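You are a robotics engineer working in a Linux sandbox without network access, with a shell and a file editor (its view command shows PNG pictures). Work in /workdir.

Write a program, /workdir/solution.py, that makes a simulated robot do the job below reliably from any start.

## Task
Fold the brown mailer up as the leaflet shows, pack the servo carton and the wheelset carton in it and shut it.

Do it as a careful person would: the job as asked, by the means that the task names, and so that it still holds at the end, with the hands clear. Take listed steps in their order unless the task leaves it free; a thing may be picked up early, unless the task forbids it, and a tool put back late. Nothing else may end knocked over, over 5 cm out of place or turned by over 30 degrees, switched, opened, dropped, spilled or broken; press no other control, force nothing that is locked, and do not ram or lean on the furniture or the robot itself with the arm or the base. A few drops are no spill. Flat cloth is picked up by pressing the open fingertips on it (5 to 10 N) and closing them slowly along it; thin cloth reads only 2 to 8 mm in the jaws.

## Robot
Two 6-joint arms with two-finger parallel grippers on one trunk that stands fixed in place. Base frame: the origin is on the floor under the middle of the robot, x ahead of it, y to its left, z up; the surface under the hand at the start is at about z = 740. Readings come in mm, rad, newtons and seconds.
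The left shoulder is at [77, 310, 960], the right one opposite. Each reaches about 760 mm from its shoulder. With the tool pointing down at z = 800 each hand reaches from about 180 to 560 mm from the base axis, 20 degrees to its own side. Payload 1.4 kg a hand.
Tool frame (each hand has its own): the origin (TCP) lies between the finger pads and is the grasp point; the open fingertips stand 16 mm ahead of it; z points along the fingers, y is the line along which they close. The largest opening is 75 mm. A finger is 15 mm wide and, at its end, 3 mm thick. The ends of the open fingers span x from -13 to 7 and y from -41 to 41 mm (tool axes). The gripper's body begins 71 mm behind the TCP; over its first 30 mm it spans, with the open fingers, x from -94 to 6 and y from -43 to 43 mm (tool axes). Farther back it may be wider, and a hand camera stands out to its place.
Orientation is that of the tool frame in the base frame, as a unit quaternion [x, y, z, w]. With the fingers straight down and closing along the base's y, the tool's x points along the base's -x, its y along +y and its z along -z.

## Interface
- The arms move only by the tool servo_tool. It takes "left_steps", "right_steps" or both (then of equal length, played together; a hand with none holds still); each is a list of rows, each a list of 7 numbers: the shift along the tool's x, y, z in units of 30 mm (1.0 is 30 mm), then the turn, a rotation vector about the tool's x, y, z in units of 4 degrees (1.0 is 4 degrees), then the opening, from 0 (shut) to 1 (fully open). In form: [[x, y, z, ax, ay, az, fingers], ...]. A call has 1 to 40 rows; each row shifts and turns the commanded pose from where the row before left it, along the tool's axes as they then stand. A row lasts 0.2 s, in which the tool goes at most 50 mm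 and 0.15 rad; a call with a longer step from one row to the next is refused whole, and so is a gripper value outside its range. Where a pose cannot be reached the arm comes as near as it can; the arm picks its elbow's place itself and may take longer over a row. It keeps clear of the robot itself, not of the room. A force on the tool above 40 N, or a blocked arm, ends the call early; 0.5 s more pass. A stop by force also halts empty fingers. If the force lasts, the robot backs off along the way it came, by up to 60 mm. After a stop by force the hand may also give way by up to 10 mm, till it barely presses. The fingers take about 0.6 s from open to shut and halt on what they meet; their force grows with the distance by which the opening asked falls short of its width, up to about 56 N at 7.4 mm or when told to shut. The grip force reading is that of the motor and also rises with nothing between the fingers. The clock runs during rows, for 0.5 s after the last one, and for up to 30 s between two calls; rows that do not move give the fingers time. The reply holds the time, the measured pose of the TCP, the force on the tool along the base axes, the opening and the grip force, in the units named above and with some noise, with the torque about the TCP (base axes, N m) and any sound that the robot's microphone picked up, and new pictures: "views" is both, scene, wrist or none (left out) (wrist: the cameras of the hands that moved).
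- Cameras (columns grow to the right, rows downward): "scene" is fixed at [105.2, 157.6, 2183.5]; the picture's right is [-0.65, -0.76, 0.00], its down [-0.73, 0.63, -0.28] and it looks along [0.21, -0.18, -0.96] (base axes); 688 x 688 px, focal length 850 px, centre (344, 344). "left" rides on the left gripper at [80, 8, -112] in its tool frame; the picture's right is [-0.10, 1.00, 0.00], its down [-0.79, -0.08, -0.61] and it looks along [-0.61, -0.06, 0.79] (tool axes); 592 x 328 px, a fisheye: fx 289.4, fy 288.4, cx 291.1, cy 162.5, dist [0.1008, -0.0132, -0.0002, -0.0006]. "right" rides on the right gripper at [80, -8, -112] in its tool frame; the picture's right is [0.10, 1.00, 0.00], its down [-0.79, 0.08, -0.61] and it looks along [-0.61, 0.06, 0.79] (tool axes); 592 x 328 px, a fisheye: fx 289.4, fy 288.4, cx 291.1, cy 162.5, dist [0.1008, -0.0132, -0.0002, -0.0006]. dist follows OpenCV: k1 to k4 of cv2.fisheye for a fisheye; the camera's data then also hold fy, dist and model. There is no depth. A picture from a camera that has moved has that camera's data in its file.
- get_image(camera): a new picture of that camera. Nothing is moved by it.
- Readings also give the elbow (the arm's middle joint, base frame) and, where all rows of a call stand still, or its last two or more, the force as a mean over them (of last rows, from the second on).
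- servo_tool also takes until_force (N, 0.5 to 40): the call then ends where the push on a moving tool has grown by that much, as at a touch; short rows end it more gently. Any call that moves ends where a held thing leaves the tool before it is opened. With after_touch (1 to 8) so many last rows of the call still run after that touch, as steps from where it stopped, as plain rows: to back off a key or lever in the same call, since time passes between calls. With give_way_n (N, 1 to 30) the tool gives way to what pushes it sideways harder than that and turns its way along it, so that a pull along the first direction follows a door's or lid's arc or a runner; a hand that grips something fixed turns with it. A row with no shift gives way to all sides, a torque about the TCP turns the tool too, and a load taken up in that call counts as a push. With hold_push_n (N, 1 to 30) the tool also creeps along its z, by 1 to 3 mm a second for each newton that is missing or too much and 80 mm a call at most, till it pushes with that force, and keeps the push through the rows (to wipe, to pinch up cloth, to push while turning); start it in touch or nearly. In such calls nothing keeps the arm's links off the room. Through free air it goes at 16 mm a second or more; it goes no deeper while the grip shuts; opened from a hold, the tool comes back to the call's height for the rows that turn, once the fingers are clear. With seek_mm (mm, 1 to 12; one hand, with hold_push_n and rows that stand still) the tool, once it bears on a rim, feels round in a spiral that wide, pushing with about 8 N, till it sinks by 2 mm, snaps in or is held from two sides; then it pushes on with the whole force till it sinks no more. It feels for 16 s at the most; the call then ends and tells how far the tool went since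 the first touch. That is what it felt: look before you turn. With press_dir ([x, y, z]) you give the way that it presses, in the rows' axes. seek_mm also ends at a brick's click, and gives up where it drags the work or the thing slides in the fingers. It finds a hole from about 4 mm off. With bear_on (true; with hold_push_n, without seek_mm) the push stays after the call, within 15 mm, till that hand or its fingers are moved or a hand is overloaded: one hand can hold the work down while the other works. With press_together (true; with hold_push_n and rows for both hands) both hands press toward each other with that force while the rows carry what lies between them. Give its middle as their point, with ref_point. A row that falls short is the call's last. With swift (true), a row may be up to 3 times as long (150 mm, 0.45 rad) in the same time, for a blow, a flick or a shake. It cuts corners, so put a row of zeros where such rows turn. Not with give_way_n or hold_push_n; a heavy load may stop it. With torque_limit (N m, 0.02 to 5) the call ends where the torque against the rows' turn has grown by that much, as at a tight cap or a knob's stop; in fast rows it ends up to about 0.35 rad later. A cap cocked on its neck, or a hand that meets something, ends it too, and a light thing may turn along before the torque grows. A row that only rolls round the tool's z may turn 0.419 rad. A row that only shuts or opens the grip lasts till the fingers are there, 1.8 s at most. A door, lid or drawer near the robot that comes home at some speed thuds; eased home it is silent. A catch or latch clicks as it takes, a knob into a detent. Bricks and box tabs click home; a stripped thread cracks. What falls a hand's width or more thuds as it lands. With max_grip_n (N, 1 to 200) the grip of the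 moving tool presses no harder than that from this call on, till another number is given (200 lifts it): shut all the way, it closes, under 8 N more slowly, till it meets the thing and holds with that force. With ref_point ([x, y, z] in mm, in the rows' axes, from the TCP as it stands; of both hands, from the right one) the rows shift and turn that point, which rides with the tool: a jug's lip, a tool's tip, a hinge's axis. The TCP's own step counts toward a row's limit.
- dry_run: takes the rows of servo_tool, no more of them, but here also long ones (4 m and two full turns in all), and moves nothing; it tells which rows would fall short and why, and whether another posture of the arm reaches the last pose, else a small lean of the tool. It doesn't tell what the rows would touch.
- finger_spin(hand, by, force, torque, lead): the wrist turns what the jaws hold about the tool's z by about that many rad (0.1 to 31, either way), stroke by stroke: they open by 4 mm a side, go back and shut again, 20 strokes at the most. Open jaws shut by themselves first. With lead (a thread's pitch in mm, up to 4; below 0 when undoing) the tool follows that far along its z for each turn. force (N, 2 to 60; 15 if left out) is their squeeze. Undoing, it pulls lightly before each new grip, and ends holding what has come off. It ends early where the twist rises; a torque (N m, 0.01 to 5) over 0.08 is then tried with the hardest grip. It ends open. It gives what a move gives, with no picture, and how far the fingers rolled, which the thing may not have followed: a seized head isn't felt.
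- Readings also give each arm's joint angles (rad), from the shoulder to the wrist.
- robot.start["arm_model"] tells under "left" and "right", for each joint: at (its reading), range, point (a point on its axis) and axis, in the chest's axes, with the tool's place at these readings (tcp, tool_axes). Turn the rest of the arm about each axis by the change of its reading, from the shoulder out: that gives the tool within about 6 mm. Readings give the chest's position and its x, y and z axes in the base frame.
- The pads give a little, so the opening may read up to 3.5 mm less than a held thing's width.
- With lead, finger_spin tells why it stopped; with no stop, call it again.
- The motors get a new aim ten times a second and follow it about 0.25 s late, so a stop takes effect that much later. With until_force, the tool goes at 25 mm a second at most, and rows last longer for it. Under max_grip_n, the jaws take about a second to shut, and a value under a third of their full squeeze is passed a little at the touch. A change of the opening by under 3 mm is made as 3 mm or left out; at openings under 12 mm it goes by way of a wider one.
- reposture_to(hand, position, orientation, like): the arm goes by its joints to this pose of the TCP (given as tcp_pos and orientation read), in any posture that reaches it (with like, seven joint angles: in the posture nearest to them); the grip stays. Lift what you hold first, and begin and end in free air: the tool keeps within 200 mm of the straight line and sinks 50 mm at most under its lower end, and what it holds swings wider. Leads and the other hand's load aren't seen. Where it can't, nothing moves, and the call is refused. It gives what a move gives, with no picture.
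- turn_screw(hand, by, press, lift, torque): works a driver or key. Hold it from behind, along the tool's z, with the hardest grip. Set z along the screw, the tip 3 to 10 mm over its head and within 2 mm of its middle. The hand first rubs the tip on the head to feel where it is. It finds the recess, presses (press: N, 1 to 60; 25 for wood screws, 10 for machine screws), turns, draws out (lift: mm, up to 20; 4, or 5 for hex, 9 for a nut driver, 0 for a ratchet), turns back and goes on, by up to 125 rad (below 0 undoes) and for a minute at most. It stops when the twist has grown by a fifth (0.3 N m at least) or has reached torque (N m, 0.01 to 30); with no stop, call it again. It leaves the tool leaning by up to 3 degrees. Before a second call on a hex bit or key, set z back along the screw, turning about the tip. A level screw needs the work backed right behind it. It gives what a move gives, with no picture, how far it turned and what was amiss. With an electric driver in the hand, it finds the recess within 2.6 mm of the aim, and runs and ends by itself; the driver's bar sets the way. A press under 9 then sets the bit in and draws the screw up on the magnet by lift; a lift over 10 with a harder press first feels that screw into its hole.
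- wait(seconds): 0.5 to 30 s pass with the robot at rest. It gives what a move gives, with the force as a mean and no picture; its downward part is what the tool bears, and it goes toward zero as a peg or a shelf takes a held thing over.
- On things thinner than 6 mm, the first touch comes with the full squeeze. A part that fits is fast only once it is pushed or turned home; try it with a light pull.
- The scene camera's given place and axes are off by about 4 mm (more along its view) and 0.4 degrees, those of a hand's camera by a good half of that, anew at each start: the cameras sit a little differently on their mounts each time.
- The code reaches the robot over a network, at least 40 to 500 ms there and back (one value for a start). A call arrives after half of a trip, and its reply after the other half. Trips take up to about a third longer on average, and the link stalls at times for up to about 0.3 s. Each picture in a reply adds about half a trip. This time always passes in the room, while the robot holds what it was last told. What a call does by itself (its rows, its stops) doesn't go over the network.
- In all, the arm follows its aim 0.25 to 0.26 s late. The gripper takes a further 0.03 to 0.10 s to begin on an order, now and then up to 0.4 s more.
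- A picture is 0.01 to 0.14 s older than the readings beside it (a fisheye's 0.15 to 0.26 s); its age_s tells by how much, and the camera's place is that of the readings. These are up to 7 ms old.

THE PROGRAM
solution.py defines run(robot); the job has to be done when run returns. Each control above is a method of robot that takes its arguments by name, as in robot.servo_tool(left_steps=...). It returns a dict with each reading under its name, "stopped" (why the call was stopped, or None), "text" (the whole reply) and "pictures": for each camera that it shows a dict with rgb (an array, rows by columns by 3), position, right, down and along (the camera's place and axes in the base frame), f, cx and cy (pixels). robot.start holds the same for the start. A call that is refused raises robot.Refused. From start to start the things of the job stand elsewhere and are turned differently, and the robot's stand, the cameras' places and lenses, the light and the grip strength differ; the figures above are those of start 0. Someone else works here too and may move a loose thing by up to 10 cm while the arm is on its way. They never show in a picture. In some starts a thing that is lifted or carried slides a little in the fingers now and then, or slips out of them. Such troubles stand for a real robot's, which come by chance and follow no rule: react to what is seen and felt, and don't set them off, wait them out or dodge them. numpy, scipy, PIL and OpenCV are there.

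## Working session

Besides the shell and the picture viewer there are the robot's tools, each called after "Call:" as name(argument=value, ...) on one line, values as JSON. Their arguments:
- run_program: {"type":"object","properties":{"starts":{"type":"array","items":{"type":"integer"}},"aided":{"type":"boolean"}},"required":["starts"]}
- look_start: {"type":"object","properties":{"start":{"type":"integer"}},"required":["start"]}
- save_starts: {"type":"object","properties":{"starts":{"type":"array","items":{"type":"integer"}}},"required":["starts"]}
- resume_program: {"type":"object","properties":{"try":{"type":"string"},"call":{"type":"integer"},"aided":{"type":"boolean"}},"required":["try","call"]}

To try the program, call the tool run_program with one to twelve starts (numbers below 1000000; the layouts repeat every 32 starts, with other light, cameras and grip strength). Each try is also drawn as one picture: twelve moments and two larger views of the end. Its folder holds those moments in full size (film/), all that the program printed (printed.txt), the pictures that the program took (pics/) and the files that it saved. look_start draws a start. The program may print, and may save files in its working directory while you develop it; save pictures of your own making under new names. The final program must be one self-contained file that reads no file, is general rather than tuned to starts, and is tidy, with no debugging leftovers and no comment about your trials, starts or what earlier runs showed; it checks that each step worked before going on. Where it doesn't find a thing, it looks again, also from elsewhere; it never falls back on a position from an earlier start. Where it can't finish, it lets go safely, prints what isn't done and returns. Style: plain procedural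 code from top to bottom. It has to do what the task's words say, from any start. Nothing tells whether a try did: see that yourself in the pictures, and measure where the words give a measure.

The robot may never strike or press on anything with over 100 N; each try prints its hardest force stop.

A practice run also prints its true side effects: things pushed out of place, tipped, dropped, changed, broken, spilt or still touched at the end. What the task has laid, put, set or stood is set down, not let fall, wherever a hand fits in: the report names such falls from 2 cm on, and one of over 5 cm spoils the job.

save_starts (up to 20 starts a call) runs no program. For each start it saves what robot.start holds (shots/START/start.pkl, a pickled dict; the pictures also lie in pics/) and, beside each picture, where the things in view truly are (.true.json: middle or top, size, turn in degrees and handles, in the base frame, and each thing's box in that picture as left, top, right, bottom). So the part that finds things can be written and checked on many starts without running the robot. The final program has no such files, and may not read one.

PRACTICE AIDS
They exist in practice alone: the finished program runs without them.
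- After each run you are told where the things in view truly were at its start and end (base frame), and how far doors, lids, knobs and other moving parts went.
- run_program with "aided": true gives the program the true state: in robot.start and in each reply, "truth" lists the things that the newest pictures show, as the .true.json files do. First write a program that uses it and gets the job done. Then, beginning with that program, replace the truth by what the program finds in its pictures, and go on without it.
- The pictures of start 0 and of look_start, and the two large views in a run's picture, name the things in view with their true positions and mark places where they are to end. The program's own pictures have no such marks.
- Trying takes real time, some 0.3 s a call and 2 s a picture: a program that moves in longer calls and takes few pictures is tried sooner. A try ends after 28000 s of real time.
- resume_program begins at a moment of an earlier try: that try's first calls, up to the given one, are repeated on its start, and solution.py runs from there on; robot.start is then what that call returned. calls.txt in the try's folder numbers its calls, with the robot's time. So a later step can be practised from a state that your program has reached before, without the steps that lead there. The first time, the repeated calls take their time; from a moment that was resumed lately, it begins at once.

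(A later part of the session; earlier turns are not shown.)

```bash
cd /workdir && cat steps.py
```

```text
from sight import *

CARD = 3.0
WORK = vec(417, 0, 0)                               # the box's pose for folding its sides and lid


class Stop(Exception):
    """The job cannot go on."""


def note(tag, hand=None, finger=0):
    rb = STATE['robot']
    miss = STATE.pop('miss', 0)
    more = (hand[0], where(hand, finger), 'f', __import__('dev').force(hand)) if hand else ()
    say(rb.n, round(STATE['reply']['t']), tag, *more, *(('MISS', miss) if miss > .5 else ()))


# ---------------------------------------------------------------- the mailer's frame

def at(hand, ahead, out, up):
    """A place in the mailer's frame; out runs to the hand's own side."""
    origin, axes = frame(STATE['pose'])
    return origin + axes @ vec(ahead, SIDE[hand] * out, up)


def way(hand, place, angles, grip=0.0, finger=0, push=(0, 0, 0)):
    """A waypoint for the outer (1) or inner (-1) fingertip, or for their middle (0).

    The tool is leant to its camera's side, tilted outward, and twisted so that the camera swings outward."""
    (tilt, lean, twist), s = angles, SIDE[hand]
    R = rz(STATE['pose'][2] - s * twist) @ rx(-s * tilt) @ ry(-lean) @ DOWN
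    return at(hand, *place) - R[:, 1] * s * finger * 37.5 * grip, R, grip, at(hand, *push) - at(hand, 0, 0, 0)


def where(hand, finger=0):
    """A fingertip's place as (ahead, out, up)."""
    origin, axes = frame(STATE['pose'])
    p, R = true_pose(hand, joints(hand))
    p = p + R[:, 1] * SIDE[hand] * finger * STATE['reply'][hand + '_width'] / 2
    return axes.T @ (p - origin) * vec(1, SIDE[hand], 1)


def on_arc(hand, crease, degrees, radius, angles, across=0, along=0, grip=0.0, finger=0, off=4):
    """A waypoint behind a panel that stands at an angle, pushing across it and along it toward its crease."""
    point, flat, up = np.array(crease, float)
    c, s = np.cos(np.radians(degrees)), np.sin(np.radians(degrees))
    radial, normal = c * flat + s * up, c * up - s * flat
    return way(hand, point + radius * radial - off * normal, angles, grip, finger, across * normal - along * radial)


def polar(hand, crease, finger=0):
    """A fingertip's angle about a crease and its distance from it."""
    point, flat, up = np.array(crease, float)
    d = where(hand, finger) - point
    return np.degrees(np.arctan2(d @ up, d @ flat)), np.hypot(d @ up, d @ flat)


def expect(folds, spread=0):
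    """Notes the angles that creases should have now, and how far they may be off."""
    STATE['folds'].update(folds)
    STATE['meant'].update(folds)
    STATE['loose'] = {name: s for name, s in {**STATE['loose'], **dict.fromkeys(folds, spread)}.items() if s}


def look(*failures, camera='scene'):
    """Finds the mailer again; tells whether it is folded as expected rather than in one of these other ways."""
    view, = snap(camera)
    cases = [(failure, {**STATE['loose'], **dict.fromkeys(failure, 12)}) for failure in ({}, *failures)]
    fits = [fit_mailer(view, STATE['pose'], {**STATE['folds'], **failure}, loose) for failure, loose in cases]
    if min(fit['wrong'] for fit in fits) > 120:
        for k, (failure, loose) in enumerate(cases):
            folds = {**STATE['meant'], **failure}
            rough = search_mailer(view, folds, STATE['pose'][2] + np.arange(-48, 49, 4))
            starts = [STATE['pose'] + change for change in ((10, 0, 0), (-10, 0, 0), (0, 10, 4), (0, -10, -4))]
            starts += [rough] * int(np.linalg.norm((rough - STATE['pose'])[:2]) < 180)
            fits[k] = min([fit_mailer(view, start, folds, loose) for start in starts] + [fits[k]], key=lambda fit: fit['cost'] + fit['wrong'])
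    best = int(np.argmin([fit['cost'] + fit['wrong'] + 120 * (k > 0) for k, fit in enumerate(fits)]))
    STATE.update(pose=fits[best]['pose'], folds=fits[best]['folds'], loose=cases[best][1])
    STATE['meant'].update(cases[best][0])
    say(STATE['robot'].n, 'look', STATE['pose'], 'err', STATE['pose'] - STATE['robot'].pose(), 'cost', round(fits[best]['cost']), 'wrong', fits[best]['wrong'], [round(f['cost'] + f['wrong'] - fits[0]['cost'] - fits[0]['wrong']) for f in fits[1:]], ' '.join('%s=%.0f' % (''.join(w[0] for w in n.split()), STATE['folds'][n]) for n in STATE['loose']), '|', STATE['robot'].angles())
    if np.abs((STATE['pose'] - WORK)[:2] / [190, 300]).max() > 1:
        raise Stop('the mailer has got out of reach')
    return best == 0


def is_near(pose, limits):
    return np.abs((STATE['pose'] - pose) / limits).max() < 1


def stays(limits=(20, 20, 8)):
    """Looks whether the mailer still lies where it did."""
    before = STATE['pose']
    look()
    return is_near(before, limits)


def park(*hands):
    play({hand: swing(hand, vec(140, 535 * SIDE[hand], 930), DOWN, 1) for hand in hands})
    for hand in hands:
        regain(hand)


def beside(hand):
    return way(hand, (-70, 200, 130), (30, 15, 20))


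def draw_near(*hands):
    play({hand: swing(hand, *beside(hand)[:3]) for hand in hands}, rest=0)


def aside(hand):
    move(hand, beside(hand), speed=250)
    regain(hand)


def grasp(hand, waypoint, newtons):
    """Shuts the fingers at a waypoint and waits till they bear; gives their opening."""
    reply = move(hand, waypoint, rest=5, max_grip_n=newtons)
    for _ in range(3):
        if reply[hand + '_grip_force'] < newtons / 3:
            reply = play({hand: stay(hand)}, rest=2)
    return reply[hand + '_width']


def release(*hands):
    """Ends the hands' pushes where their fingertips have got to, and lifts them."""
    for hand in hands:
        ARM[hand].update(goal=joints(hand), trim=np.zeros(6))
    play({hand: trace(hand, [goal(hand), (goal(hand)[0] + [0, 0, 40], goal(hand)[1])]) for hand in hands})


# ---------------------------------------------------------------- getting ready

def survey():
    """Finds the flat blank; pictures of it from several postures give the arms' true geometry."""
    for attempt in range(4):
        view, = snap('scene')
        STATE['edge'] = find_table_edge(view)
        pose = STATE['pose'] = fit_mailer(view, search_mailer(view, {}, range(0, 360, 4)), {}, {})['pose']
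        shots = [('scene', view['picture'], None)]
        for hand, s in SIDE.items():
            for yaw, head, tilt, height in ((-40, 0, 0, 130), (-130, -40, 25, 100), (-20, -130, 35, 90), (60, -40, 30, 100), (-70, 30, 35, 110)):
                R = rz(head * s) @ ry(-tilt) @ rz((yaw - head) * s) @ DOWN
                p = vec(min(pose[0] + 20, 430), pose[1] + 20 * s, TABLE + height + 15 * attempt) - 30 * R[:, 0]
                while solve_joints(hand, p, R)[0][2] < 1.1:
                    p[:2] += .05 * (ARM[hand]['points'][0] - p)[:2]
                picture = play({hand: swing(hand, p, R)}, rest=2, views='wrist')['pictures'][hand]
                shots.append((hand, picture, joints(hand)))
            park(hand)
        if stays(3):
            for reaches in ((40, 30, 25, 15, 8, 4, 3, 3), (15, 8, 4, 3, 3)):
                views = fit_views(shots, STATE['pose'], reaches)
                STATE['pose'] = calibrate(views, STATE['pose'])
            cameras = [view['name'] for view in views]
            say('cal', STATE['pose'], STATE['edge'], [round(float(v['misfit']), 1) for v in views])
            if 'scene' in cameras and all(cameras.count(hand) >= 3 for hand in SIDE):
                return
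    raise Stop('the flat mailer was not found')


def drag(target):
    """Slides the flat blank toward a pose under a fingertip of each hand."""
    start, down = STATE['pose'], vec(0, 0, -5)
    angle = wrap(target[2] - start[2])
    angle = np.clip(1.4 * angle + np.clip(3 * angle, -9, 9), -60, 60)
    axes = {hand: rz(-50 * s) @ ry(-30) @ DOWN for hand, s in SIDE.items()}
    spots = {hand: [vec(*(start + (target - start) * k)[:2], TABLE + 4) + rz(angle * (k - .5)) @ vec(-10, 85 * s, 0)
                    for k in np.linspace(0, 1, 6)] for hand, s in SIDE.items()}
    if min(tip(hand)[2] for hand in SIDE) > TABLE + 100:
        play({hand: swing(hand, spots[hand][0] + [0, 0, 60], axes[hand], 0) for hand in SIDE}, rest=0)
        if not stays(8):
            return
    play({hand: trace(hand, [(spots[hand][0] + [0, 0, 18], axes[hand])]) for hand in SIDE}, rest=0)
    play({hand: trace(hand, [(spots[hand][0], axes[hand])], 40) for hand in SIDE}, rest=0)
    play({hand: trace(hand, [(spots[hand][0], axes[hand], 0, down)]) for hand in SIDE}, rest=0)
    shift = {hand: tip(hand) - spots[hand][0] for hand in SIDE}
    rows = int(max(np.linalg.norm(spots[hand][1] - spots[hand][0]) for hand in SIDE) / 14) + 1
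    paths = {hand: [] for hand in SIDE}
    for hand in SIDE:
        for a, b in zip(spots[hand], spots[hand][1:]):
            pull = 3 * (b - a) / (np.linalg.norm(b - a) + .5)
            paths[hand] += [(solve_joints(hand, a + (b - a) * k / rows, axes[hand], ARM[hand]['goal'])[0], 0, down + pull)
                            for k in range(1, rows + 1)]
    play(paths)
    for _ in range(2):
        short = {hand: (spots[hand][-1] + shift[hand] - tip(hand)) * [1, 1, 0] for hand in SIDE}
        if max(np.linalg.norm(v) for v in short.values()) < 4:
            break
        play({hand: trace(hand, [(goal(hand)[0] + np.clip(short[hand], -20, 20), axes[hand], 0, ARM[hand]['push'])], 60)
              for hand in SIDE})
    release(*SIDE)
    STATE['pose'] = vec(*target[:2], start[2] + angle * .6)
    look()


def lay_out(hand):
    """Brings the blank before the robot, with its front wall toward this hand."""
    target = vec(388, 40 * SIDE[hand], -74 * SIDE[hand])
    for _ in range(8):
        drag(target)
        if abs(wrap(STATE['pose'][2] - target[2])) < 6 and np.linalg.norm((STATE['pose'] - target)[:2]) < 18:
            play({hand: trace(hand, [(goal(hand)[0] + [0, 60 * s, 50], goal(hand)[1])]) for hand, s in SIDE.items()})
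            return
    raise Stop('the flat mailer could not be slid into reach')


# ---------------------------------------------------------------- front and back wall

def hold(hand, ahead, out, angles, grip, newtons):
    """Pins the card to the table with the fingertips; spread, they also keep it from turning."""
    move(hand, way(hand, (ahead, out, 22), angles, grip), rest=0)
    move(hand, way(hand, (ahead, out, 4), angles, grip), speed=40, rest=0)
    move(hand, way(hand, (ahead, out, 4), angles, grip, push=(0, 0, -newtons)), speed=80)
    note('hold', hand)


def slip_under(hand, start, end, angles):
    """Slides the shut fingertips under a raised edge, clear of the table, on which they would jam."""
    move(hand, way(hand, np.add(start, (0, 0, 22)), angles), way(hand, np.add(start, (0, 0, 4)), angles), rest=0)
    move(hand, way(hand, np.add(start, np.subtract(end, start) * .15), angles), speed=40)
    settle(hand, within=2, tries=2)
    note('before', hand)
    move(hand, way(hand, end, angles), speed=60)
    note('under', hand)


def peel(hand, crease, radius, twist, preload, stages):
    """Lifts a flat edge by the friction of one pad, far enough to leave it raised; tells whether the pad held."""
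    point, flat, up = np.array(crease, float)
    grip, edge = .4, point + radius * flat
    move(hand, way(hand, edge + 8 * flat + 16 * up, (12, 0, twist), grip, 1), rest=0)
    move(hand, way(hand, edge + 8 * flat - 3 * up, (12, 0, twist), grip, 1, -5 * up), speed=30)
    low = where(hand, 1)[2] * up
    move(hand, way(hand, edge - flat + low - up, (12, 0, twist), grip, 1, -2 * flat - 5 * up),
         way(hand, edge - flat + low - 2 * up, (12, 0, twist), grip, 1, -preload * flat - 5 * up),
         way(hand, edge - flat + low - 2 * up, (12, 0, twist), grip, 1, -preload * flat - 2.5 * up), speed=40, rest=2)
    note('edge', hand, 1)
    crease, held = (point + low, flat, up), []
    for stage in stages:
        move(hand, *[on_arc(hand, crease, a, radius - 2 - .3 * max(a - 10, 0), (max(min(12 + a, 22) - a, -14), 0, twist),
                            min(a / 8, 1.2), preload, grip, 1, 0) for a in stage], speed=100, rest=0)
        held.append(polar(hand, crease, 1)[1] > radius - 25 - .7 * (stage[-1] - 16))
        note('peel %d polar %.0f %.0f' % (stage[-1], *polar(hand, crease, 1)), hand, 1)
        if not held[-1]:
            break
    a = stage[-1]
    move(hand, *[on_arc(hand, crease, a - d, radius + r, (max(22 - a + d, -14), 0, twist), 0, 0, grip, 1, 0)
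                 for d, r in ((3, 0), (10, 8), (16, 28))])
    return all(held)


def raise_front_half(hand):
    """Peels the front edge up while the other hand pins the back wall, which leaves both creases a little bent."""
    other, pin = OTHER[hand], (25, 8, 90)
    for _ in range(6):
        play({other: swing(other, *way(other, (80, -26, 70), pin)[:3]),
              hand: swing(hand, *way(hand, (-128, 26, 70), (12, 0, -90), .4, 1)[:3])}, rest=0)
        hold(other, 80, -26, pin, 0, 14)
        if not stays():
            release(other)
            park(*SIDE)
            lay_out(hand)
            continue
        if peel(hand, ((54, 26, 0), (-1, 0, 0), (0, 0, 1)), 173, -90, 8, ((2, 5, 10, 16, 22, 28), (33, 38, 43))):
            expect({'back wall': 8}, 4)
            return
        release(other)
        look()
    raise Stop('the front wall could not be lifted off the table')


def fold_front_wall(hand):
    """Gets a fingertip under the front wall and bends it far enough over to stay upright."""
    other, pin, low = OTHER[hand], (35, 10, 90), (53, 3, -98)
    crease = (-54, 26, 1.5), (-1, 0, 0), (0, 0, 1)
    for _ in range(3):
        if STATE['folds'].get('front wall', 0) < 25:
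            raise_front_half(hand)
        slip_under(hand, (-145, 26, 8), (-108, 26, 8), low)
        release(other)
        move(other, way(other, (10, -26, 50), pin))
        hold(other, 0, -26, pin, 0, 14)
        move(hand, *[on_arc(hand, crease, a, max(45, 58 - a / 5), (min(53, 75 - a / 3.2), 3, -98), 4 + 2 * (a > 140), 1)
                     for a in (25, 40, 55, 70, 85, 100, 115, 130, 146)], speed=70)
        note('push polar %.0f %.0f' % polar(hand, crease), hand)
        STATE['robot'].wait(seconds=8)
        move(hand, *[on_arc(hand, crease, a, 48, (35, 0, -90)) for a in (120, 100, 70)], way(hand, (-150, 26, 90), (35, 0, -90)))
        expect({'front wall': 81}, 4)
        if look({'front wall': 10}, {'front wall': 45}):
            return
        release(other)
    raise Stop('the front wall does not stay up')


def fold_back_wall(hand):
    """Pins the far side flap with the other hand and bends the back wall over by its lid."""
    other, pin, low = OTHER[hand], (0, 39, 9), (52, 15, 74)
    crease = (54, 0, 1.5), (1, 0, 0), (0, 0, 1)
    for attempt in range(3):
        move(other, way(other, (-110, 120, 100), (15, 20, -45), .75), way(other, (-22, 197, 70), pin, .65), rest=0)
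        hold(other, -22, 197, pin, .65, 14)
        if not attempt:
            release(hand)
            move(hand, way(hand, (150, 0, 90), (35, 10, 85)), speed=200, rest=0)
        move(hand, way(hand, (305, 0, 70), low), speed=200, rest=0)
        look()
        slip_under(hand, (308, 0, 11), (250, 0, 11), low)
< truncated lines 308-655 >
...e(name)
        hand = 'left' if pose[1] > 0 else 'right'
        p, R = over_carton(hand, pose, leans, size[2] - 12)
        play({hand: swing(hand, p + [0, 0, 50] - 25 * R[:, 2] + 25 * R[:, 0] * [1, 1, 0], R, 1)}, rest=2)
        found = find_carton(name, snap(hand)) or attempt % 2 and (pose, size)
        note('hover %s %s' % (pose, found and found[0]))
        if found and np.linalg.norm((found[0] - pose)[:2]) < 25 and abs(wrap(found[0][2] - pose[2], 180)) < 20:
            p, R = vec(*found[0][:2], p[2]), rz(wrap(found[0][2] - pose[2], 180)) @ R
            move(hand, (p + [0, 0, 30], R), (p, R), speed=100, rest=0)
            settle(hand, within=2, tries=1)
            width = grasp(hand, (p, R, 0), 10)
            note('took %.1f %.1f' % (width, STATE['reply'][hand + '_grip_force']))
            if abs(width - size[1] + 1) < 5:
                STATE['load'] = hand, size
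                move(hand, (p + [0, 0, 25], R), speed=60, rest=0)
                return hand, size
            move(hand, (p, R, 1), (p + [0, 0, 90], R), rest=0)
            break
        if not found or found[0][1] * SIDE[hand] <= 0:
            park(hand)
    park(hand)
    return None


def lower(hand, p, R):
    """Lowers the carton to its place; tells whether nothing was in its way."""
    move(hand, (p + [0, 0, 12], R), speed=100, rest=0)
    return not move(hand, (p - [0, 0, 2], R), speed=30)['stopped'] and tip(hand)[2] < p[2] + 8


def leave(hand, size):
    """Lets go of the lowered carton; tells whether it was still in the hand."""
    (p, R), width = goal(hand), STATE['reply'][hand + '_width']
    note('put %.1f' % width, hand)
    STATE['load'] = None
    move(hand, (p, R, (size[1] + 9) / 75), rest=2)
    move(hand, (p + [0, 0, 97], R), speed=100, rest=0)
    return width > size[1] - 6


def put_aside(hand, size):
    """Sets the lifted carton down beyond the blank's flaps; gives how it then lies, or None."""
    R, spot = goal(hand)[1], vec(400, 400 * SIDE[hand], 0)
    there, axes = vec(*spot[:2], TABLE + size[2] - 12), rz(-np.degrees(np.arctan2(-R[0, 1], R[1, 1]))) @ R
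    move(hand, (there + [0, 0, 25], axes), rest=0)
    lower(hand, there, axes)
    kept = leave(hand, size)
    park(hand)
    return (spot, size) if kept else None


def set_aside(name):
    """Takes a carton out of the way; gives how it then lies."""
    for _ in range(6):
        taken = take(name, (20, 0))
        lying = taken and put_aside(*taken)
        if lying:
            return lying
    raise Stop(f'the {name} does not stay in the fingers')


def shows_inside(name, camera):
    """Whether a new picture shows a carton's top within the box's walls."""
    (view,), (origin, axes) = snap(camera), frame(STATE['pose'])
    eye = view['camera'][0]
    share = 1 - (CARD + CARTONS[name][2]) / (eye[2] - TABLE)
    middles = [(eye[:2] + (patch.mean(0) - eye[:2]) * share - origin[:2]) @ axes[:2, :2] for patch in carton_patches(view, name)]
    say('packed', camera, middles)
    return any(abs(ahead) < 54 and abs(out) < 80 for ahead, out in middles)


def is_packed(name, hand):
    """Looks into the box from above and, failing that, with the hand's camera."""
    look()
    if shows_inside(name, 'scene'):
        return True
    play({hand: swing(hand, *way(hand, (-32, 75, 170), (0, 0, 90), 1)[:3])}, rest=3)
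    inside = shows_inside(name, hand)
    park(hand)
    return inside


def lay_in(hand, size):
    """Lowers the lifted carton into its half of the box; tells whether it got there."""
    for _ in range(3):
        square_up(OTHER[hand])
        there, axes = way(hand, (3, 27, CARD + size[2] - 12), (0, 32, 0))[:2]
        route = [(at(hand, 0, 230, 35), axes), (at(hand, 0, 150, 95), axes), (there + [0, 0, 85], axes)]
        move(hand, *route, rest=0)
        settle(hand, within=2, tries=1)
        if stays((10, 10, 6)) and lower(hand, there, axes) and stays((12, 12, 8)):
            return True
        move(hand, route[2], (vec(400, 320 * SIDE[hand], TABLE + 95), axes), (vec(400, 400 * SIDE[hand], TABLE + 35), axes))
    return False


def pack(name, lying):
    """Packs a carton that has been set aside."""
    for _ in range(4):
        taken = take(name, (32,), lying)
        if taken and lay_in(*taken):
            hand = taken[0]
            leave(*taken)
            aside(hand)
            park(hand)
            if is_packed(name, hand):
                return
        elif taken:
            put_aside(*taken)
        if abs((locate(name)[0] - STATE['pose'])[:2] @ rz(STATE['pose'][2])[:2, :2] / [60, 95]).max() < 1:
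            return
        lying = set_aside(name)
    raise Stop(f'the {name} is not in the box')


# ---------------------------------------------------------------- lid

def fold_wing(hand, top=163):
    """Bends the lid's wing far enough over to stay square; short of that, it would land on the side wall."""
    other, wing = OTHER[hand], hand + ' lid wing'
    for _ in range(4):
        draw_near(*SIDE)
        take_hold(other)
        if STATE['folds']['lid'] > 5:
            ease_lid(hand)
            aside(hand)
        swept = swing_flap(hand, ((54, 77, 104), (0, 1, 0), (-1, 0, 0)),
                           {0: (37, 55, 8, 0), 60: (39, 57, -2, -14), top: (39, 60, -2, -38)}, 45, 22, (20, 180, 125), 2.5)
        aside(hand)
        unpinch(other)
        aside(other)
        park(*SIDE)
        expect({wing: 90})
        if look({wing: 10}) and swept:
            return
    raise Stop(f'the {wing} does not stay in')


def fold_tuck(hand):
    """Bends the tuck flap over, while the other hand clamps the lid across its flat wing."""
    other, clamp = OTHER[hand], (3, 68, 90)
    crease = (53, -5, 171), (0, 0, 1), (-1, 0, 0)
    course = {0: (42, 55, 5, 0), 18: (42, 54, 5, 3), 53: (41, 50, 8, 20), 88: (40, 27, 27, 58), 116: (40, 3, 33, 83)}
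    for _ in range(5):
        square_up(other)
        draw_near(*SIDE)
        clear, swept = way(other, (50, 175, 166), clamp, .95), None
        move(other, clear, speed=200, rest=0)
        if stays():
            move(other, way(other, (50, 57, 118), clamp, .95), speed=80, rest=0)
            settle(other, within=2, tries=2)
            width = grasp(other, way(other, (55, 57, 118), clamp), 45)
            note('clamped %.1f' % width, other)
            if stays() and 1 < width < 5:
                move(other, way(other, (55, 57, 118), clamp, push=(-1, 0, -6)))
                swept = swing_flap(hand, crease, course, 150, 32, (20, 170, 220), 4, inward=0)
                move(other, way(other, (55, 57, 118), clamp))
                expect({'tuck flap': 65})
            move(other, (*goal(other), .8), rest=2)
            move(other, clear, rest=0)
        aside(other)
        aside(hand)
        park(*SIDE)
        if look({'tuck flap': 10}) and swept:
            return
    raise Stop('the tuck flap does not stay bent')


def on_lid(lid, radius, tuck=None, off=3):
    """A place (ahead, up) on the lid's outer face, or on the tuck flap's."""
    def along(degrees):
        return vec(-np.sin(np.radians(degrees)), np.cos(np.radians(degrees)))

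    if tuck is None:
        return vec(54, 66.5) + radius * along(lid) + off * along(lid - 90)
    return vec(54, 66.5) + 104.5 * along(lid) + radius * along(lid + tuck) + off * along(lid + tuck - 90)


def fork(hand, rear, front, ahead=0, down=0):
    """A waypoint with the fingertips at two places (ahead, up), one behind the other."""
    d = rear - front
    angles = np.degrees(np.arctan2(-d[1], d[0])), 25, 90
    return way(hand, (rear[0], -5, rear[1]), angles, np.linalg.norm(d) / 75, 1, (ahead, 0, -down))


def pin_side(hand):
    """Pins the box by the top of a side wall, clear of the lid and its wing; tells whether the box was still there."""
    angles = (42, 8, 0)
    touch, press = way(hand, (0, 82, 69), angles), way(hand, (0, 82, 69), angles, push=(0, -1.3, -18))
    move(hand, way(hand, (0, 130, 110), angles), way(hand, (0, 82, 80), angles), rest=0)
    settle(hand)
    if not stays((8, 5, 5)):
        return False
    move(hand, touch, speed=30, rest=0)
    move(hand, press, speed=60)
    note('pinned', hand)
    return stays((14, 10, 8)) and where(hand)[2] > 52


def tip_lid(hand):
    """Bends the lid forward from behind, so that it stays leaning over the box; tells whether its wings went in."""
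    angles = (-14, 33, 90)
    move(hand, way(hand, (70, 110, 215), angles), way(hand, (86, -15, 210), angles), speed=160, rest=0)
    move(hand, way(hand, (84, -15, 155), angles), speed=70, rest=0)
    for lid in (15, 35, 55):
        ahead, up = on_lid(lid, 88, off=5)
        move(hand, way(hand, (ahead, -15, up), angles, push=(-1.5, 0, 0)), speed=70)
        note('lid %d %s pin %s' % (lid, STATE['robot'].pose(), where(OTHER[hand])), hand)
    went = where(hand)[2] < 138
    move(hand, way(hand, (45, -15, 160), angles), way(hand, (40, -10, 200), angles), speed=70, rest=0)
    move(hand, way(hand, (20, 170, 200), angles), speed=200)
    expect({'lid': 24 if went else 7}, 8)
    look()
    return went


def tuck_in(hand, bend):
    """With one fingertip on the lid and one on the tuck flap, steers the flap in behind the front wall.

    The less the flap is bent on the way, the better it holds the lid. The hand makes up for what it has trailed."""
    start, lead = STATE['folds']['lid'] - 1, np.zeros(3)
    front = on_lid(start, 34, 47)
    move(hand, fork(hand, front + (62, 42), front + (0, 34)), speed=160, rest=0, max_grip_n=200)
    move(hand, fork(hand, front + (62, 0), front), speed=70)
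    settle(hand, within=2, tries=2)
    note('astride', hand, -1)
    for lid, tuck, gap, radius, ahead in ((start + 2, 85, 10, 34, 1), (start / 2 + 23, 100, 5, 34, 1.5), (44, 107, 3, 34, 2),
                                          (45, bend - 5, 3, 34, 2), (48, bend, 3, 34, 2.5), (56, bend, 3, 34, 3),
                                          (64, bend - 6, 3, 31, 2.5), (71, 103, 3, 22, 1), (77, 92, 3, 13, -.5)):
        p, R, grip, push = fork(hand, on_lid(lid, 72, off=gap), on_lid(lid, radius, tuck, 2), ahead, 3 + (lid > 70))
        move(hand, (p + lead, R, grip, push), speed=40)
        lead = np.clip(lead + (.3 if gap > 3 else .7) * (p - tip(hand)) * [1, 0, 1], -15, 15)
        note('fork %d %d w %.0f/%.0f short %s lead %s %s' % (lid, tuck, STATE['reply'][hand + '_width'], grip * 75, p - tip(hand), lead, STATE['robot'].pose()), hand, -1)
        if np.linalg.norm(p - tip(hand)) > 22:
            return False
    return True


def press_lid(hand):
    """Presses the lid home with the rear fingertip, in the end without the other hand, which may be in the lid's way."""
    if where(hand)[2] > 150:
        move(hand, fork(hand, vec(-14, 130), vec(-84, 125)), rest=0)
    for lid, up in ((80, 82), (90, 84)):
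        move(hand, fork(hand, on_lid(lid, 74), vec(-86, up), -1, 4), speed=40)
        note('down %d' % lid, hand, 1)
    release(OTHER[hand])
    move(hand, fork(hand, on_lid(91, 74), vec(-86, 84), -1, 8), speed=40, rest=30)
    note('pressed', hand, 1)


def lid_gap(hand):
    """How far the lid's front edge stands up, seen from low down at the side."""
    move(hand, way(hand, (0, 130, 95), (0, 30, 90), 1), rest=3)
    (view,), tops = snap(hand), []
    for ahead in (-44, -36, 30, 40):
        uv = project(view['picture'], view['camera'], np.array([at(hand, ahead, -77, up) for up in np.arange(60, 100, .25)]))
        red, _, light = (map_coordinates(layer, uv.T[::-1], order=1) for layer in view['tones'].transpose(2, 0, 1))
        tops.append(np.argmax(np.r_[(red < .12) & (light > -1.3), True]) / 4)
    note('gap %s' % np.round(tops, 1).tolist(), hand)
    return np.mean(tops[:2]) - np.mean(tops[2:])


def is_shut(hand):
    """Checks from above and from the side that the lid is down with its flaps inside."""
    STATE['loose'] = {}
    expect({'lid': 90, 'tuck flap': 90, 'left lid wing': 90, 'right lid wing': 90})
    if not look({'lid': 54, 'tuck flap': 60}, {'lid': 25, 'tuck flap': 65}):
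        return False
    play({hand: swing(hand, *way(hand, (0, 160, 170), (0, 8, 90), 1)[:3])}, rest=3)
    shut = look({'lid': 75}, {'lid': 60}, camera=hand) and lid_gap(hand) < 3
    park(hand)
    return shut


def shut_lid(hand):
    other = OTHER[hand]
    for bend in (119, 123, 126, 128, 128):
        for _ in range(4):
            square_up(other)
            play({other: swing(other, *way(other, (-20, 200, 130), (42, 8, 0))[:3]),
                  hand: swing(hand, *way(hand, (20, 200, 200), (-14, 33, 90))[:3])}, rest=0)
            if pin_side(other):
                break
            release(other)
            aside(other)
            park(*SIDE)
        else:
            raise Stop('the box could not be pinned')
        wings_in = STATE['folds']['lid'] > 16 or tip_lid(hand)
        if wings_in and (STATE['folds']['lid'] > 68 or tuck_in(hand, bend)):
            press_lid(hand)
        if tip(hand)[2] < TABLE + 180:
            move(hand, goal(hand), (goal(hand)[0] + [0, 0, 8], goal(hand)[1], .95), (goal(hand)[0] + [-10, 0, 70], goal(hand)[1]), speed=50)
        note('shut', hand)
        release(other)
        aside(other)
        park(*SIDE)
        if not wings_in:
            look()
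            for side in SIDE:
                fold_wing(side, 172)
        elif is_shut(hand):
            return
    raise Stop('the lid does not stay shut')


# ---------------------------------------------------------------- the job

def fold_walls():
    """Makes an open box of the flat blank."""
    look()
    first = 'left' if STATE['pose'][2] < 0 else 'right'
    second = OTHER[first]
    lay_out(first)
    fold_front_wall(first)
    fold_back_wall(second)
    turn_square(first)
    play({first: swing(first, *way(first, (-70, 200, 110), (48, 11, -16))[:3])}, rest=0)
    fold_ears(first)
    let_go(second)
    fold_side(second)
    fold_side(first)


def fold_lid_flaps():
    expect({'left lid wing': 3, 'right lid wing': 3, 'lid': 0}, 6)
    look()
    fold_wing('left')
    fold_tuck('left')
    fold_wing('right')


def withdraw():
    """Lets go of whatever the hands hold and takes them clear."""
    if STATE['load']:
        put_aside(*STATE['load'])
    for hand in SIDE:
        if tip(hand)[2] < TABLE + 170:
            unpinch(hand)
            aside(hand)
    park(*SIDE)


def run(robot):
    set_up(robot)
    undone = ['the mailer is not folded up', *(f'the {name} is not packed' for name in CARTONS), 'the lid is not shut']
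    try:
        park(*SIDE)
        survey()
        lying = {name: set_aside(name) for name in CARTONS}
        fold_walls()
        undone.pop(0)
        for name in CARTONS:
            pack(name, lying[name])
            undone.pop(0)
        fold_lid_flaps()
        shut_lid('right')
        print('Done: the mailer is folded, packed and shut.')
    except (Stop, robot.Refused) as reason:
        say('STOP', reason)
        print(f'Stopped, because {reason}. Not done: {"; ".join(undone)}.')
        withdraw()
```

```bash
cd /workdir && sed -n 305,660p steps.py
```

```text
        move(hand, way(hand, (305, 0, 70), low), speed=200, rest=0)
        look()
        slip_under(hand, (308, 0, 11), (250, 0, 11), low)
        move(hand, *[on_arc(hand, crease, a, np.interp(a, (60, 130), (192, 150)),
                            low + np.clip((a - 70) / 70, 0, 1) * vec(-14, -5, 14), 1.3 + (a > 140))
                     for a in (10, 25, 40, 55, 70, 85, 100, 115, 130, 140, 148)])
        note('push polar %.0f %.0f' % polar(hand, crease), hand)
        STATE['robot'].wait(seconds=8)
        move(hand, *[on_arc(hand, crease, a, 152, (45, 10, 80)) for a in (130, 110, 90, 70)])
        release(other)
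        move(other, way(other, (-90, 150, 110), (10, 15, -45), .5), speed=200, rest=0)
        park(hand)
        expect({'back wall': 78}, 8)
        expect({'lid': 4})
        if look({'back wall': 8}, {'back wall': 40}):
            return
    raise Stop('the back wall does not stay up')


# ---------------------------------------------------------------- holding the box

def on_front_wall(hand, out, twist, lean, up=46, grip=0.0, push=0, wall=None):
    """A waypoint that takes the front wall by its faces."""
    slant = 90 - (wall or STATE['folds']['front wall'])
    return way(hand, (-53.5 - up * np.tan(np.radians(slant)), out, up), (-slant * np.sign(twist), lean, twist), grip, 0, (0, 0, -push))


def pinch(hand, *hold):
    """Takes the standing front wall."""
    STATE['hold'] = hold
    for _ in range(6):
        move(hand, on_front_wall(hand, *hold, 92, .5), speed=200, rest=0)
        if stays():
            move(hand, on_front_wall(hand, *hold, 46, .5), rest=0)
            settle(hand)
            width = grasp(hand, on_front_wall(hand, *hold), 30)
            note('pinched %.1f' % width, hand)
            if stays() and 1 < width < 5:
                return
            let_go(hand)
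    raise Stop('the front wall could not be gripped')


def unpinch(hand):
    """Ends a hand's push, opens it where it has got to and lifts it over the walls."""
    if ARM[hand]['push'].any():
        move(hand, goal(hand))
    ARM[hand].update(goal=joints(hand), trim=np.zeros(6))
    p, R = goal(hand)
    move(hand, (p, R), (p, R, .5), rest=2)
    move(hand, (vec(p[0], p[1], max(p[2], TABLE + 100)), R), rest=0)


def carry(hand, target):
    """Slides the mailer to a pose by its front wall."""
    start, path = STATE['pose'], []
    for k in np.linspace(0, 1, 5)[1:]:
        STATE['pose'] = start + k * (target - start)
        path.append(on_front_wall(hand, *STATE['hold']))
    move(hand, *path, speed=90)
    settle(hand)


def bear_down(hand):
    """Sets the gripped front wall upright and pins the mailer by it."""
    move(hand, on_front_wall(hand, *STATE['hold'], push=8, wall=90))
    expect({'front wall': 90})
    look()


def take_hold(hand):
    """Grips the front wall near the hand's own end, slides the mailer back into place and pins it."""
    move(hand, way(hand, (-60, 170, 120), (20, 20, 30), .5), on_front_wall(hand, 105, 90, 34, 95, .5), speed=200, rest=0)
    pinch(hand, 50, 90, 34)
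    if not is_near(WORK, (6, 8, 3)):
        carry(hand, WORK)
    bear_down(hand)


def let_go(hand):
    unpinch(hand)
    aside(hand)
    if not STATE['latched']:
        expect({'front wall': 82})
    look()


def square_up(hand):
    """Slides the open box back into place if it has been moved."""
    look()
    for _ in range(3):
        if is_near(WORK, (20, 25, 8)) or STATE['folds']['lid'] > 16:
            return
        draw_near(hand)
        take_hold(hand)
        let_go(hand)
        park(hand)


def turn_square(hand):
    """Turns the mailer till its front wall faces the robot, and leaves the other hand holding it."""
    other, s = OTHER[hand], SIDE[hand]
    expect({'front wall': 82})
    pinch(hand, 0, -90, 0)
    carry(hand, vec(410, 50 * s, -22 * s))
    unpinch(hand)
    park(hand)
    look()
    for _ in range(3):
        play({other: swing(other, *on_front_wall(other, 50, 90, 34, 120, .6)[:3])}, rest=0)
        pinch(other, 50, 90, 34)
        carry(other, WORK)
        bear_down(other)
        if is_near(WORK, (15, 15, 5)):
            return
        let_go(other)
    raise Stop('the mailer could not be turned square')


# ---------------------------------------------------------------- ears and side walls

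def swing_flap(hand, crease, course, entry, off, exit, newtons, inward=6):
    """Comes in behind a standing flap from the side and pushes it round its crease; tells whether it got round.

    The course gives radius, tilt, lean and twist for angles of the flap. Stage by stage, the fingertip makes up
    for what it has trailed and for what the holding hand has given way."""
    def setting(degrees):
        return [np.interp(degrees, list(course), column) for column in np.transpose(list(course.values()))]

    def stage(degrees, force=0, off=6):
        radius, *angles = setting(degrees)
        return on_arc(hand, crease, degrees, radius, angles, force, off=off)

    def give(p):
        now, axes_now = true_pose(other, joints(other))
        return now + axes_now @ axes.T @ (p - start) - p

    other, top = OTHER[hand], max(course)
    p, R = stage(0, off=off)[:2]
    move(hand, (p + at(hand, 0, entry, 0) - at(hand, 0, 0, 0), R, 0), speed=160, rest=0)
    move(hand, stage(0, off=off), stage(0, off=min(off - 4, 15)), rest=0)
    settle(hand, within=3, tries=2)
    start, axes = true_pose(other, joints(other))
    flat, up = (at(hand, *direction) - at(hand, 0, 0, 0) for direction in crease[1:])
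    hinge, lead, degrees, lag = np.cross(flat, up), np.zeros(3), 0, 0
    for _ in range(14):
        degrees = min(degrees + np.clip(32 - lag, 2, top / 7.9), top)
        p, R, grip, push = stage(degrees, min(newtons, degrees / 6))
        flap = turn(hinge * np.radians(degrees)) @ np.transpose([flat, up, hinge])
        move(hand, (p + give(p) + flap @ lead, R, grip, push), speed=70)
        short = (p + give(p) - tip(hand)) @ flap
        lag = np.degrees(np.arctan2(short[1], setting(degrees)[0] - short[0]))
        lead = np.clip(lead + .7 * short, (-inward, -16, -8), (10, 16, 8))
        note('%d polar %.0f %.0f short %s lag %.0f lead %s give %s' % (degrees, *polar(hand, crease), short, lag, lead, give(p) @ flap))
        if degrees == top:
            break
    move(hand, (p + give(p) + flap @ lead, R, grip, push), rest=30)
    note('flap polar %.0f %.0f' % polar(hand, crease), hand)
    swept = degrees == top and np.abs((p + give(p) - tip(hand)) @ flap).max() < 15 and np.linalg.norm(give(p)) < 20
    move(hand, stage(degrees - 25), stage(min(degrees - 30, 80), off=10), (at(hand, *exit), stage(60)[1]))
    return swept


def behind_wing(hand, degrees, out=117):
    """A waypoint with the shut fingertips behind the lid's wing, for an angle of the back wall."""
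    return on_arc(hand, ((54, out, 1.5), (1, 0, 0), (0, 0, 1)), degrees, 123, (58, 12 + max(80 - degrees, 0) / 4, -3))


def push_back_wall(hand):
    """Pushes the lid from behind, at its wing, till the back wall stands upright."""
    start = min(STATE['folds']['back wall'] - 14, 55)
    move(hand, behind_wing(hand, start, 165), behind_wing(hand, start), speed=160, rest=0)
    move(hand, *[behind_wing(hand, degrees) for degrees in (65, 80, 99)], speed=80)
    note('nudged', hand)


def leave_back_wall(hand):
    move(hand, behind_wing(hand, 78), speed=30, rest=0)
    move(hand, behind_wing(hand, 74, 170))
    expect({'back wall': 81}, 6)


def fold_ears(hand):
    """Swings both ears of the hand's side in."""
    front, back = hand + ' front ear', hand + ' back ear'
    swing_flap(hand, ((-54, 85, 24), (0, 1, 0), (1, 0, 0)),
               {0: (36, 48, 11, -16), 90: (36, 55, 5, -15), 150: (36, 57, 2, -8)}, 60, 18, (-32, 170, 40), 2)
    expect({front: 85})
    for _ in range(3):
        if STATE['folds']['back wall'] < 72:
            push_back_wall(hand)
            leave_back_wall(hand)
        slope = np.tan(np.radians(90 - STATE['folds']['back wall']))
        swing_flap(hand, ((54 + 22 * slope, 85, 22), (0, 1, 0), (-1, 0, 0)),
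                   {0: (35, 50, 8, 0), 40: (35, 54, -3, -10), 90: (35, 58, -8, -22), 155: (35, 58, -8, -42)},
                   45, 14 + 35 * slope, (35, 170, 40), 2)
        if not STATE['latched']:
            push_back_wall(hand)
            leave_back_wall(hand)
        aside(hand)
        expect({back: 85})
        if look({back: 0}):
            return
    raise Stop(f'the {back} does not stay in')


def ease_lid(hand):
    """Pushes the lid a little back, out of the side flap's way."""
    angles = (20, 48, 0)
    move(hand, way(hand, (10, 60, 145), angles), speed=200, rest=0)
    move(hand, way(hand, (76, 60, 145), angles, push=(2, 0, 0)), speed=70, rest=3)
    note('eased', hand)
    move(hand, way(hand, (10, 90, 145), angles), rest=0)
    expect({'lid': -2}, 5)


def straddle(hand, ahead, outer, inner, lean, inward, down):
    """A waypoint with the outer and the inner fingertip at two places (out, up) on either side of the side wall."""
    d = vec(*outer) - inner
    return way(hand, (ahead, *outer), (np.degrees(np.arctan2(-d[1], d[0])), lean, 0), np.linalg.norm(d) / 75, 1, (0, -inward, -down))


LOOSE = 13.5 / 75                                   # the opening that slides on the side wall
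PALM = vec(3, 0, -75)


def on_side_wall(hand, lean, grip=0.0, push=0, tilt=0):
    """A waypoint astride the side wall, low down."""
    return way(hand, (27, 85 - tilt / 2, 12), (tilt, lean, 0), grip, 0, (0, 0, -push))


def squeeze(hand, newtons):
    width = move(hand, on_side_wall(hand, 39), speed=40, rest=7, max_grip_n=newtons)[hand + '_width']
    note('squeezed %d: %.1f gf %.1f' % (newtons, width, STATE['reply'][hand + '_grip_force']), hand)
    return width


def raise_side(hand):
    """Stands the outer wall up and spreads the fingers, one behind it and one behind the inner wall."""
    crease, low = ((0, 88, 1.5), (0, 1, 0), (0, 0, 1)), (53, 10, 0)
    if STATE['folds'].get(hand + ' outer wall', 0) > 25:
        move(hand, way(hand, (0, 230, 120), low), way(hand, (0, 200, 30), low), speed=160, rest=0)
        move(hand, *[on_arc(hand, crease, a, 55, low, 2) for a in (25, 45, 60, 75)], speed=70)
        return
    for _ in range(4):
        move(hand, way(hand, (0, 235, 60), (12, 0, 0), .4, 1), speed=200, rest=0)
        look()
        if peel(hand, ((0, 88, 0), (0, 1, 0), (0, 0, 1)), 136, 0, 7, ((2, 5, 10, 16), (22, 28))):
            break
    look()
    slip_under(hand, (0, 248, 7), (0, 202, 8), low)
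    move(hand, *[on_arc(hand, crease, a, min(105, 145 - a / 2), low, 1.5) for a in (15, 30, 45, 60, 75, 88)], speed=90)
    note('up polar %.0f %.0f' % polar(hand, crease), hand)
    move(hand, straddle(hand, 0, (125, 56), (90, 103), 10, 1.5, 0), speed=30, max_grip_n=200)


def roll_side(hand):
    """Rolls the inner wall over the ears and squeezes it up to them; tells whether the fingers then hold the whole wall."""
    for stage in ((0, (104, 55), (66, 104), 15, 2, 0), (0, (93, 48), (50, 92), 24, 3, 1), (5, (91, 48), (42, 66), 33, 3, 3),
                  (15, (91, 34), (50, 36), 35, 2, 3), (27, (93, 18), (62, 18), 39, 0, 1)):
        move(hand, straddle(hand, *stage), speed=50, max_grip_n=200)
        note('roll %s' % where(hand, -1), hand, 1)
    return 7 < close_side(hand) < 16


def close_side(hand):
    """Squeezes the side wall; its inner edge catches on the base and comes free each time the grip is eased."""
    for _ in range(6):
        width = squeeze(hand, 35)
        if width < 11.5:
            break
        move(hand, on_side_wall(hand, 39, (width + 7) / 75), speed=40, rest=3)
    return width


def clicks():
    return str(STATE['heard']).count('click')


def lock_side(hand):
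    """Presses the tabs home with the palm on the wall's top.

    The fingers hold the tabs over their slots, lightly: in a firm grip the inner wall would not slide down."""
    for light in (9, 7, 11, 8, 13, 9):
        move(hand, on_side_wall(hand, 41, LOOSE), on_side_wall(hand, 45, LOOSE, 0, 2.5), speed=40, rest=2, max_grip_n=200)
        ARM[hand]['bearing'] = PALM
        for lean, grip, newtons, push in ((49, LOOSE, 25, 6), (46, LOOSE, light, -1), (46, 0, light, -1), (49, 0, light, 12),
                                          (49, 0, light, 27), (49, LOOSE, 25, 27), (49, LOOSE, 25, 8), (46, 0, 25, 4)):
            move(hand, on_side_wall(hand, lean, grip, push, 2.5), speed=40, rest=9 if push > 20 and not grip else 4, max_grip_n=newtons)
            note('palm %d w %.1f gf %.1f F %.0f' % (push, STATE['reply'][hand + '_width'], STATE['reply'][hand + '_grip_force'], STATE['reply'][hand + '_contact_force'][2]), hand)
        ARM[hand]['bearing'] = TIP
        if clicks() >= 2:
            return


def fold_side(hand):
    """Folds the side wall of the hand's side and locks its tabs in the base."""
    other, walls = OTHER[hand], [hand + ' outer wall', hand + ' wall top', hand + ' inner wall']
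    for _ in range(5):
        STATE['heard'] = []
        draw_near(*SIDE)
        take_hold(other)
        if STATE['folds'].get(walls[0], 0) < 25:
            fold_ears(hand)
        if STATE['latched']:
            ease_lid(hand)
        raise_side(hand)
        rolled = roll_side(hand)
        expect(dict.fromkeys(walls + [hand + ' front ear', hand + ' back ear'], 90))
        if rolled:
            lock_side(hand)
        unpinch(hand)
        aside(hand)
        unpinch(other)
        aside(other)
        park(*SIDE)
        if look(*(dict(zip(walls, angles)) for angles in ((0, 10, 5), (50, 25, 5), (55, 50, 60)))) and clicks():
            STATE['latched'] = True
            expect({'back wall': 89, 'front wall': 90})
            return
    raise Stop(f'the {hand} side wall does not lock')


# ---------------------------------------------------------------- cartons

def locate(name):
    """Looks for a carton from above and, failing that, from both hands in several places."""
    for spot in (None, (280, 430), (300, 250), (420, 300), (200, 330)):
        if spot:
            play({hand: swing(hand, vec(spot[0], spot[1] * s, 1020), DOWN, 1) for hand, s in SIDE.items()}, rest=2)
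        found = find_carton(name, snap('scene')) or find_carton(name, snap(*SIDE))
        if found:
            return found
    raise Stop(f'the {name} is nowhere to be seen')


def over_carton(hand, pose, leans, height):
    """A waypoint across a carton's width: the one that suits the arm best and keeps its camera off the robot."""
    def strain(R):
        q, miss = solve_joints(hand, p, R)
        nearest = p[0] + min(R[0] @ corner for corner in ((106, 0, -130), (-96, 0, -110)))
        return miss + abs(q[5]) + abs(q[3]) + max(195 - nearest, 0) / 5

    p = vec(pose[0], pose[1], TABLE + height)
    return p, min((rz(pose[2] + half) @ ry(-lean) @ DOWN for half in (0, 180) for lean in leans), key=strain)


def take(name, leans, found=None):
    """Picks a carton up where a close look shows it; gives the hand and the carton's size as it lies, or None."""
    for attempt in range(5):
        pose, size = found or locate(name)
        hand = 'left' if pose[1] > 0 else 'right'
        p, R = over_carton(hand, pose, leans, size[2] - 12)
        play({hand: swing(hand, p + [0, 0, 50] - 25 * R[:, 2] + 25 * R[:, 0] * [1, 1, 0], R, 1)}, rest=2)
        found = find_carton(name, snap(hand)) or attempt % 2 and (pose, size)
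        note('hover %s %s' % (pose, found and found[0]))
```

```bash
cd /workdir && python3 sheet.py 077_start17 210 224 && ls runs/077_start17 | head -20; sed -n 210,225p runs/077_start17/calls.txt | cut -c1-250
```

```text
calls.txt
film
film.png
log.pkl
notes.txt
pics
printed.txt
solution.py
210 417.7 s servo_tool
211 418.7 s servo_tool
212 425.6 s servo_tool
213 428.2 s servo_tool
214 430.1 s servo_tool
215 432.5 s servo_tool
216 434.7 s servo_tool
217 436.2 s servo_tool
218 438.3 s servo_tool
219 438.4 s get_image
220 440.5 s servo_tool
221 440.6 s get_image
222 441.9 s servo_tool
223 443.8 s servo_tool
224 446.4 s servo_tool
225 447.9 s servo_tool
```

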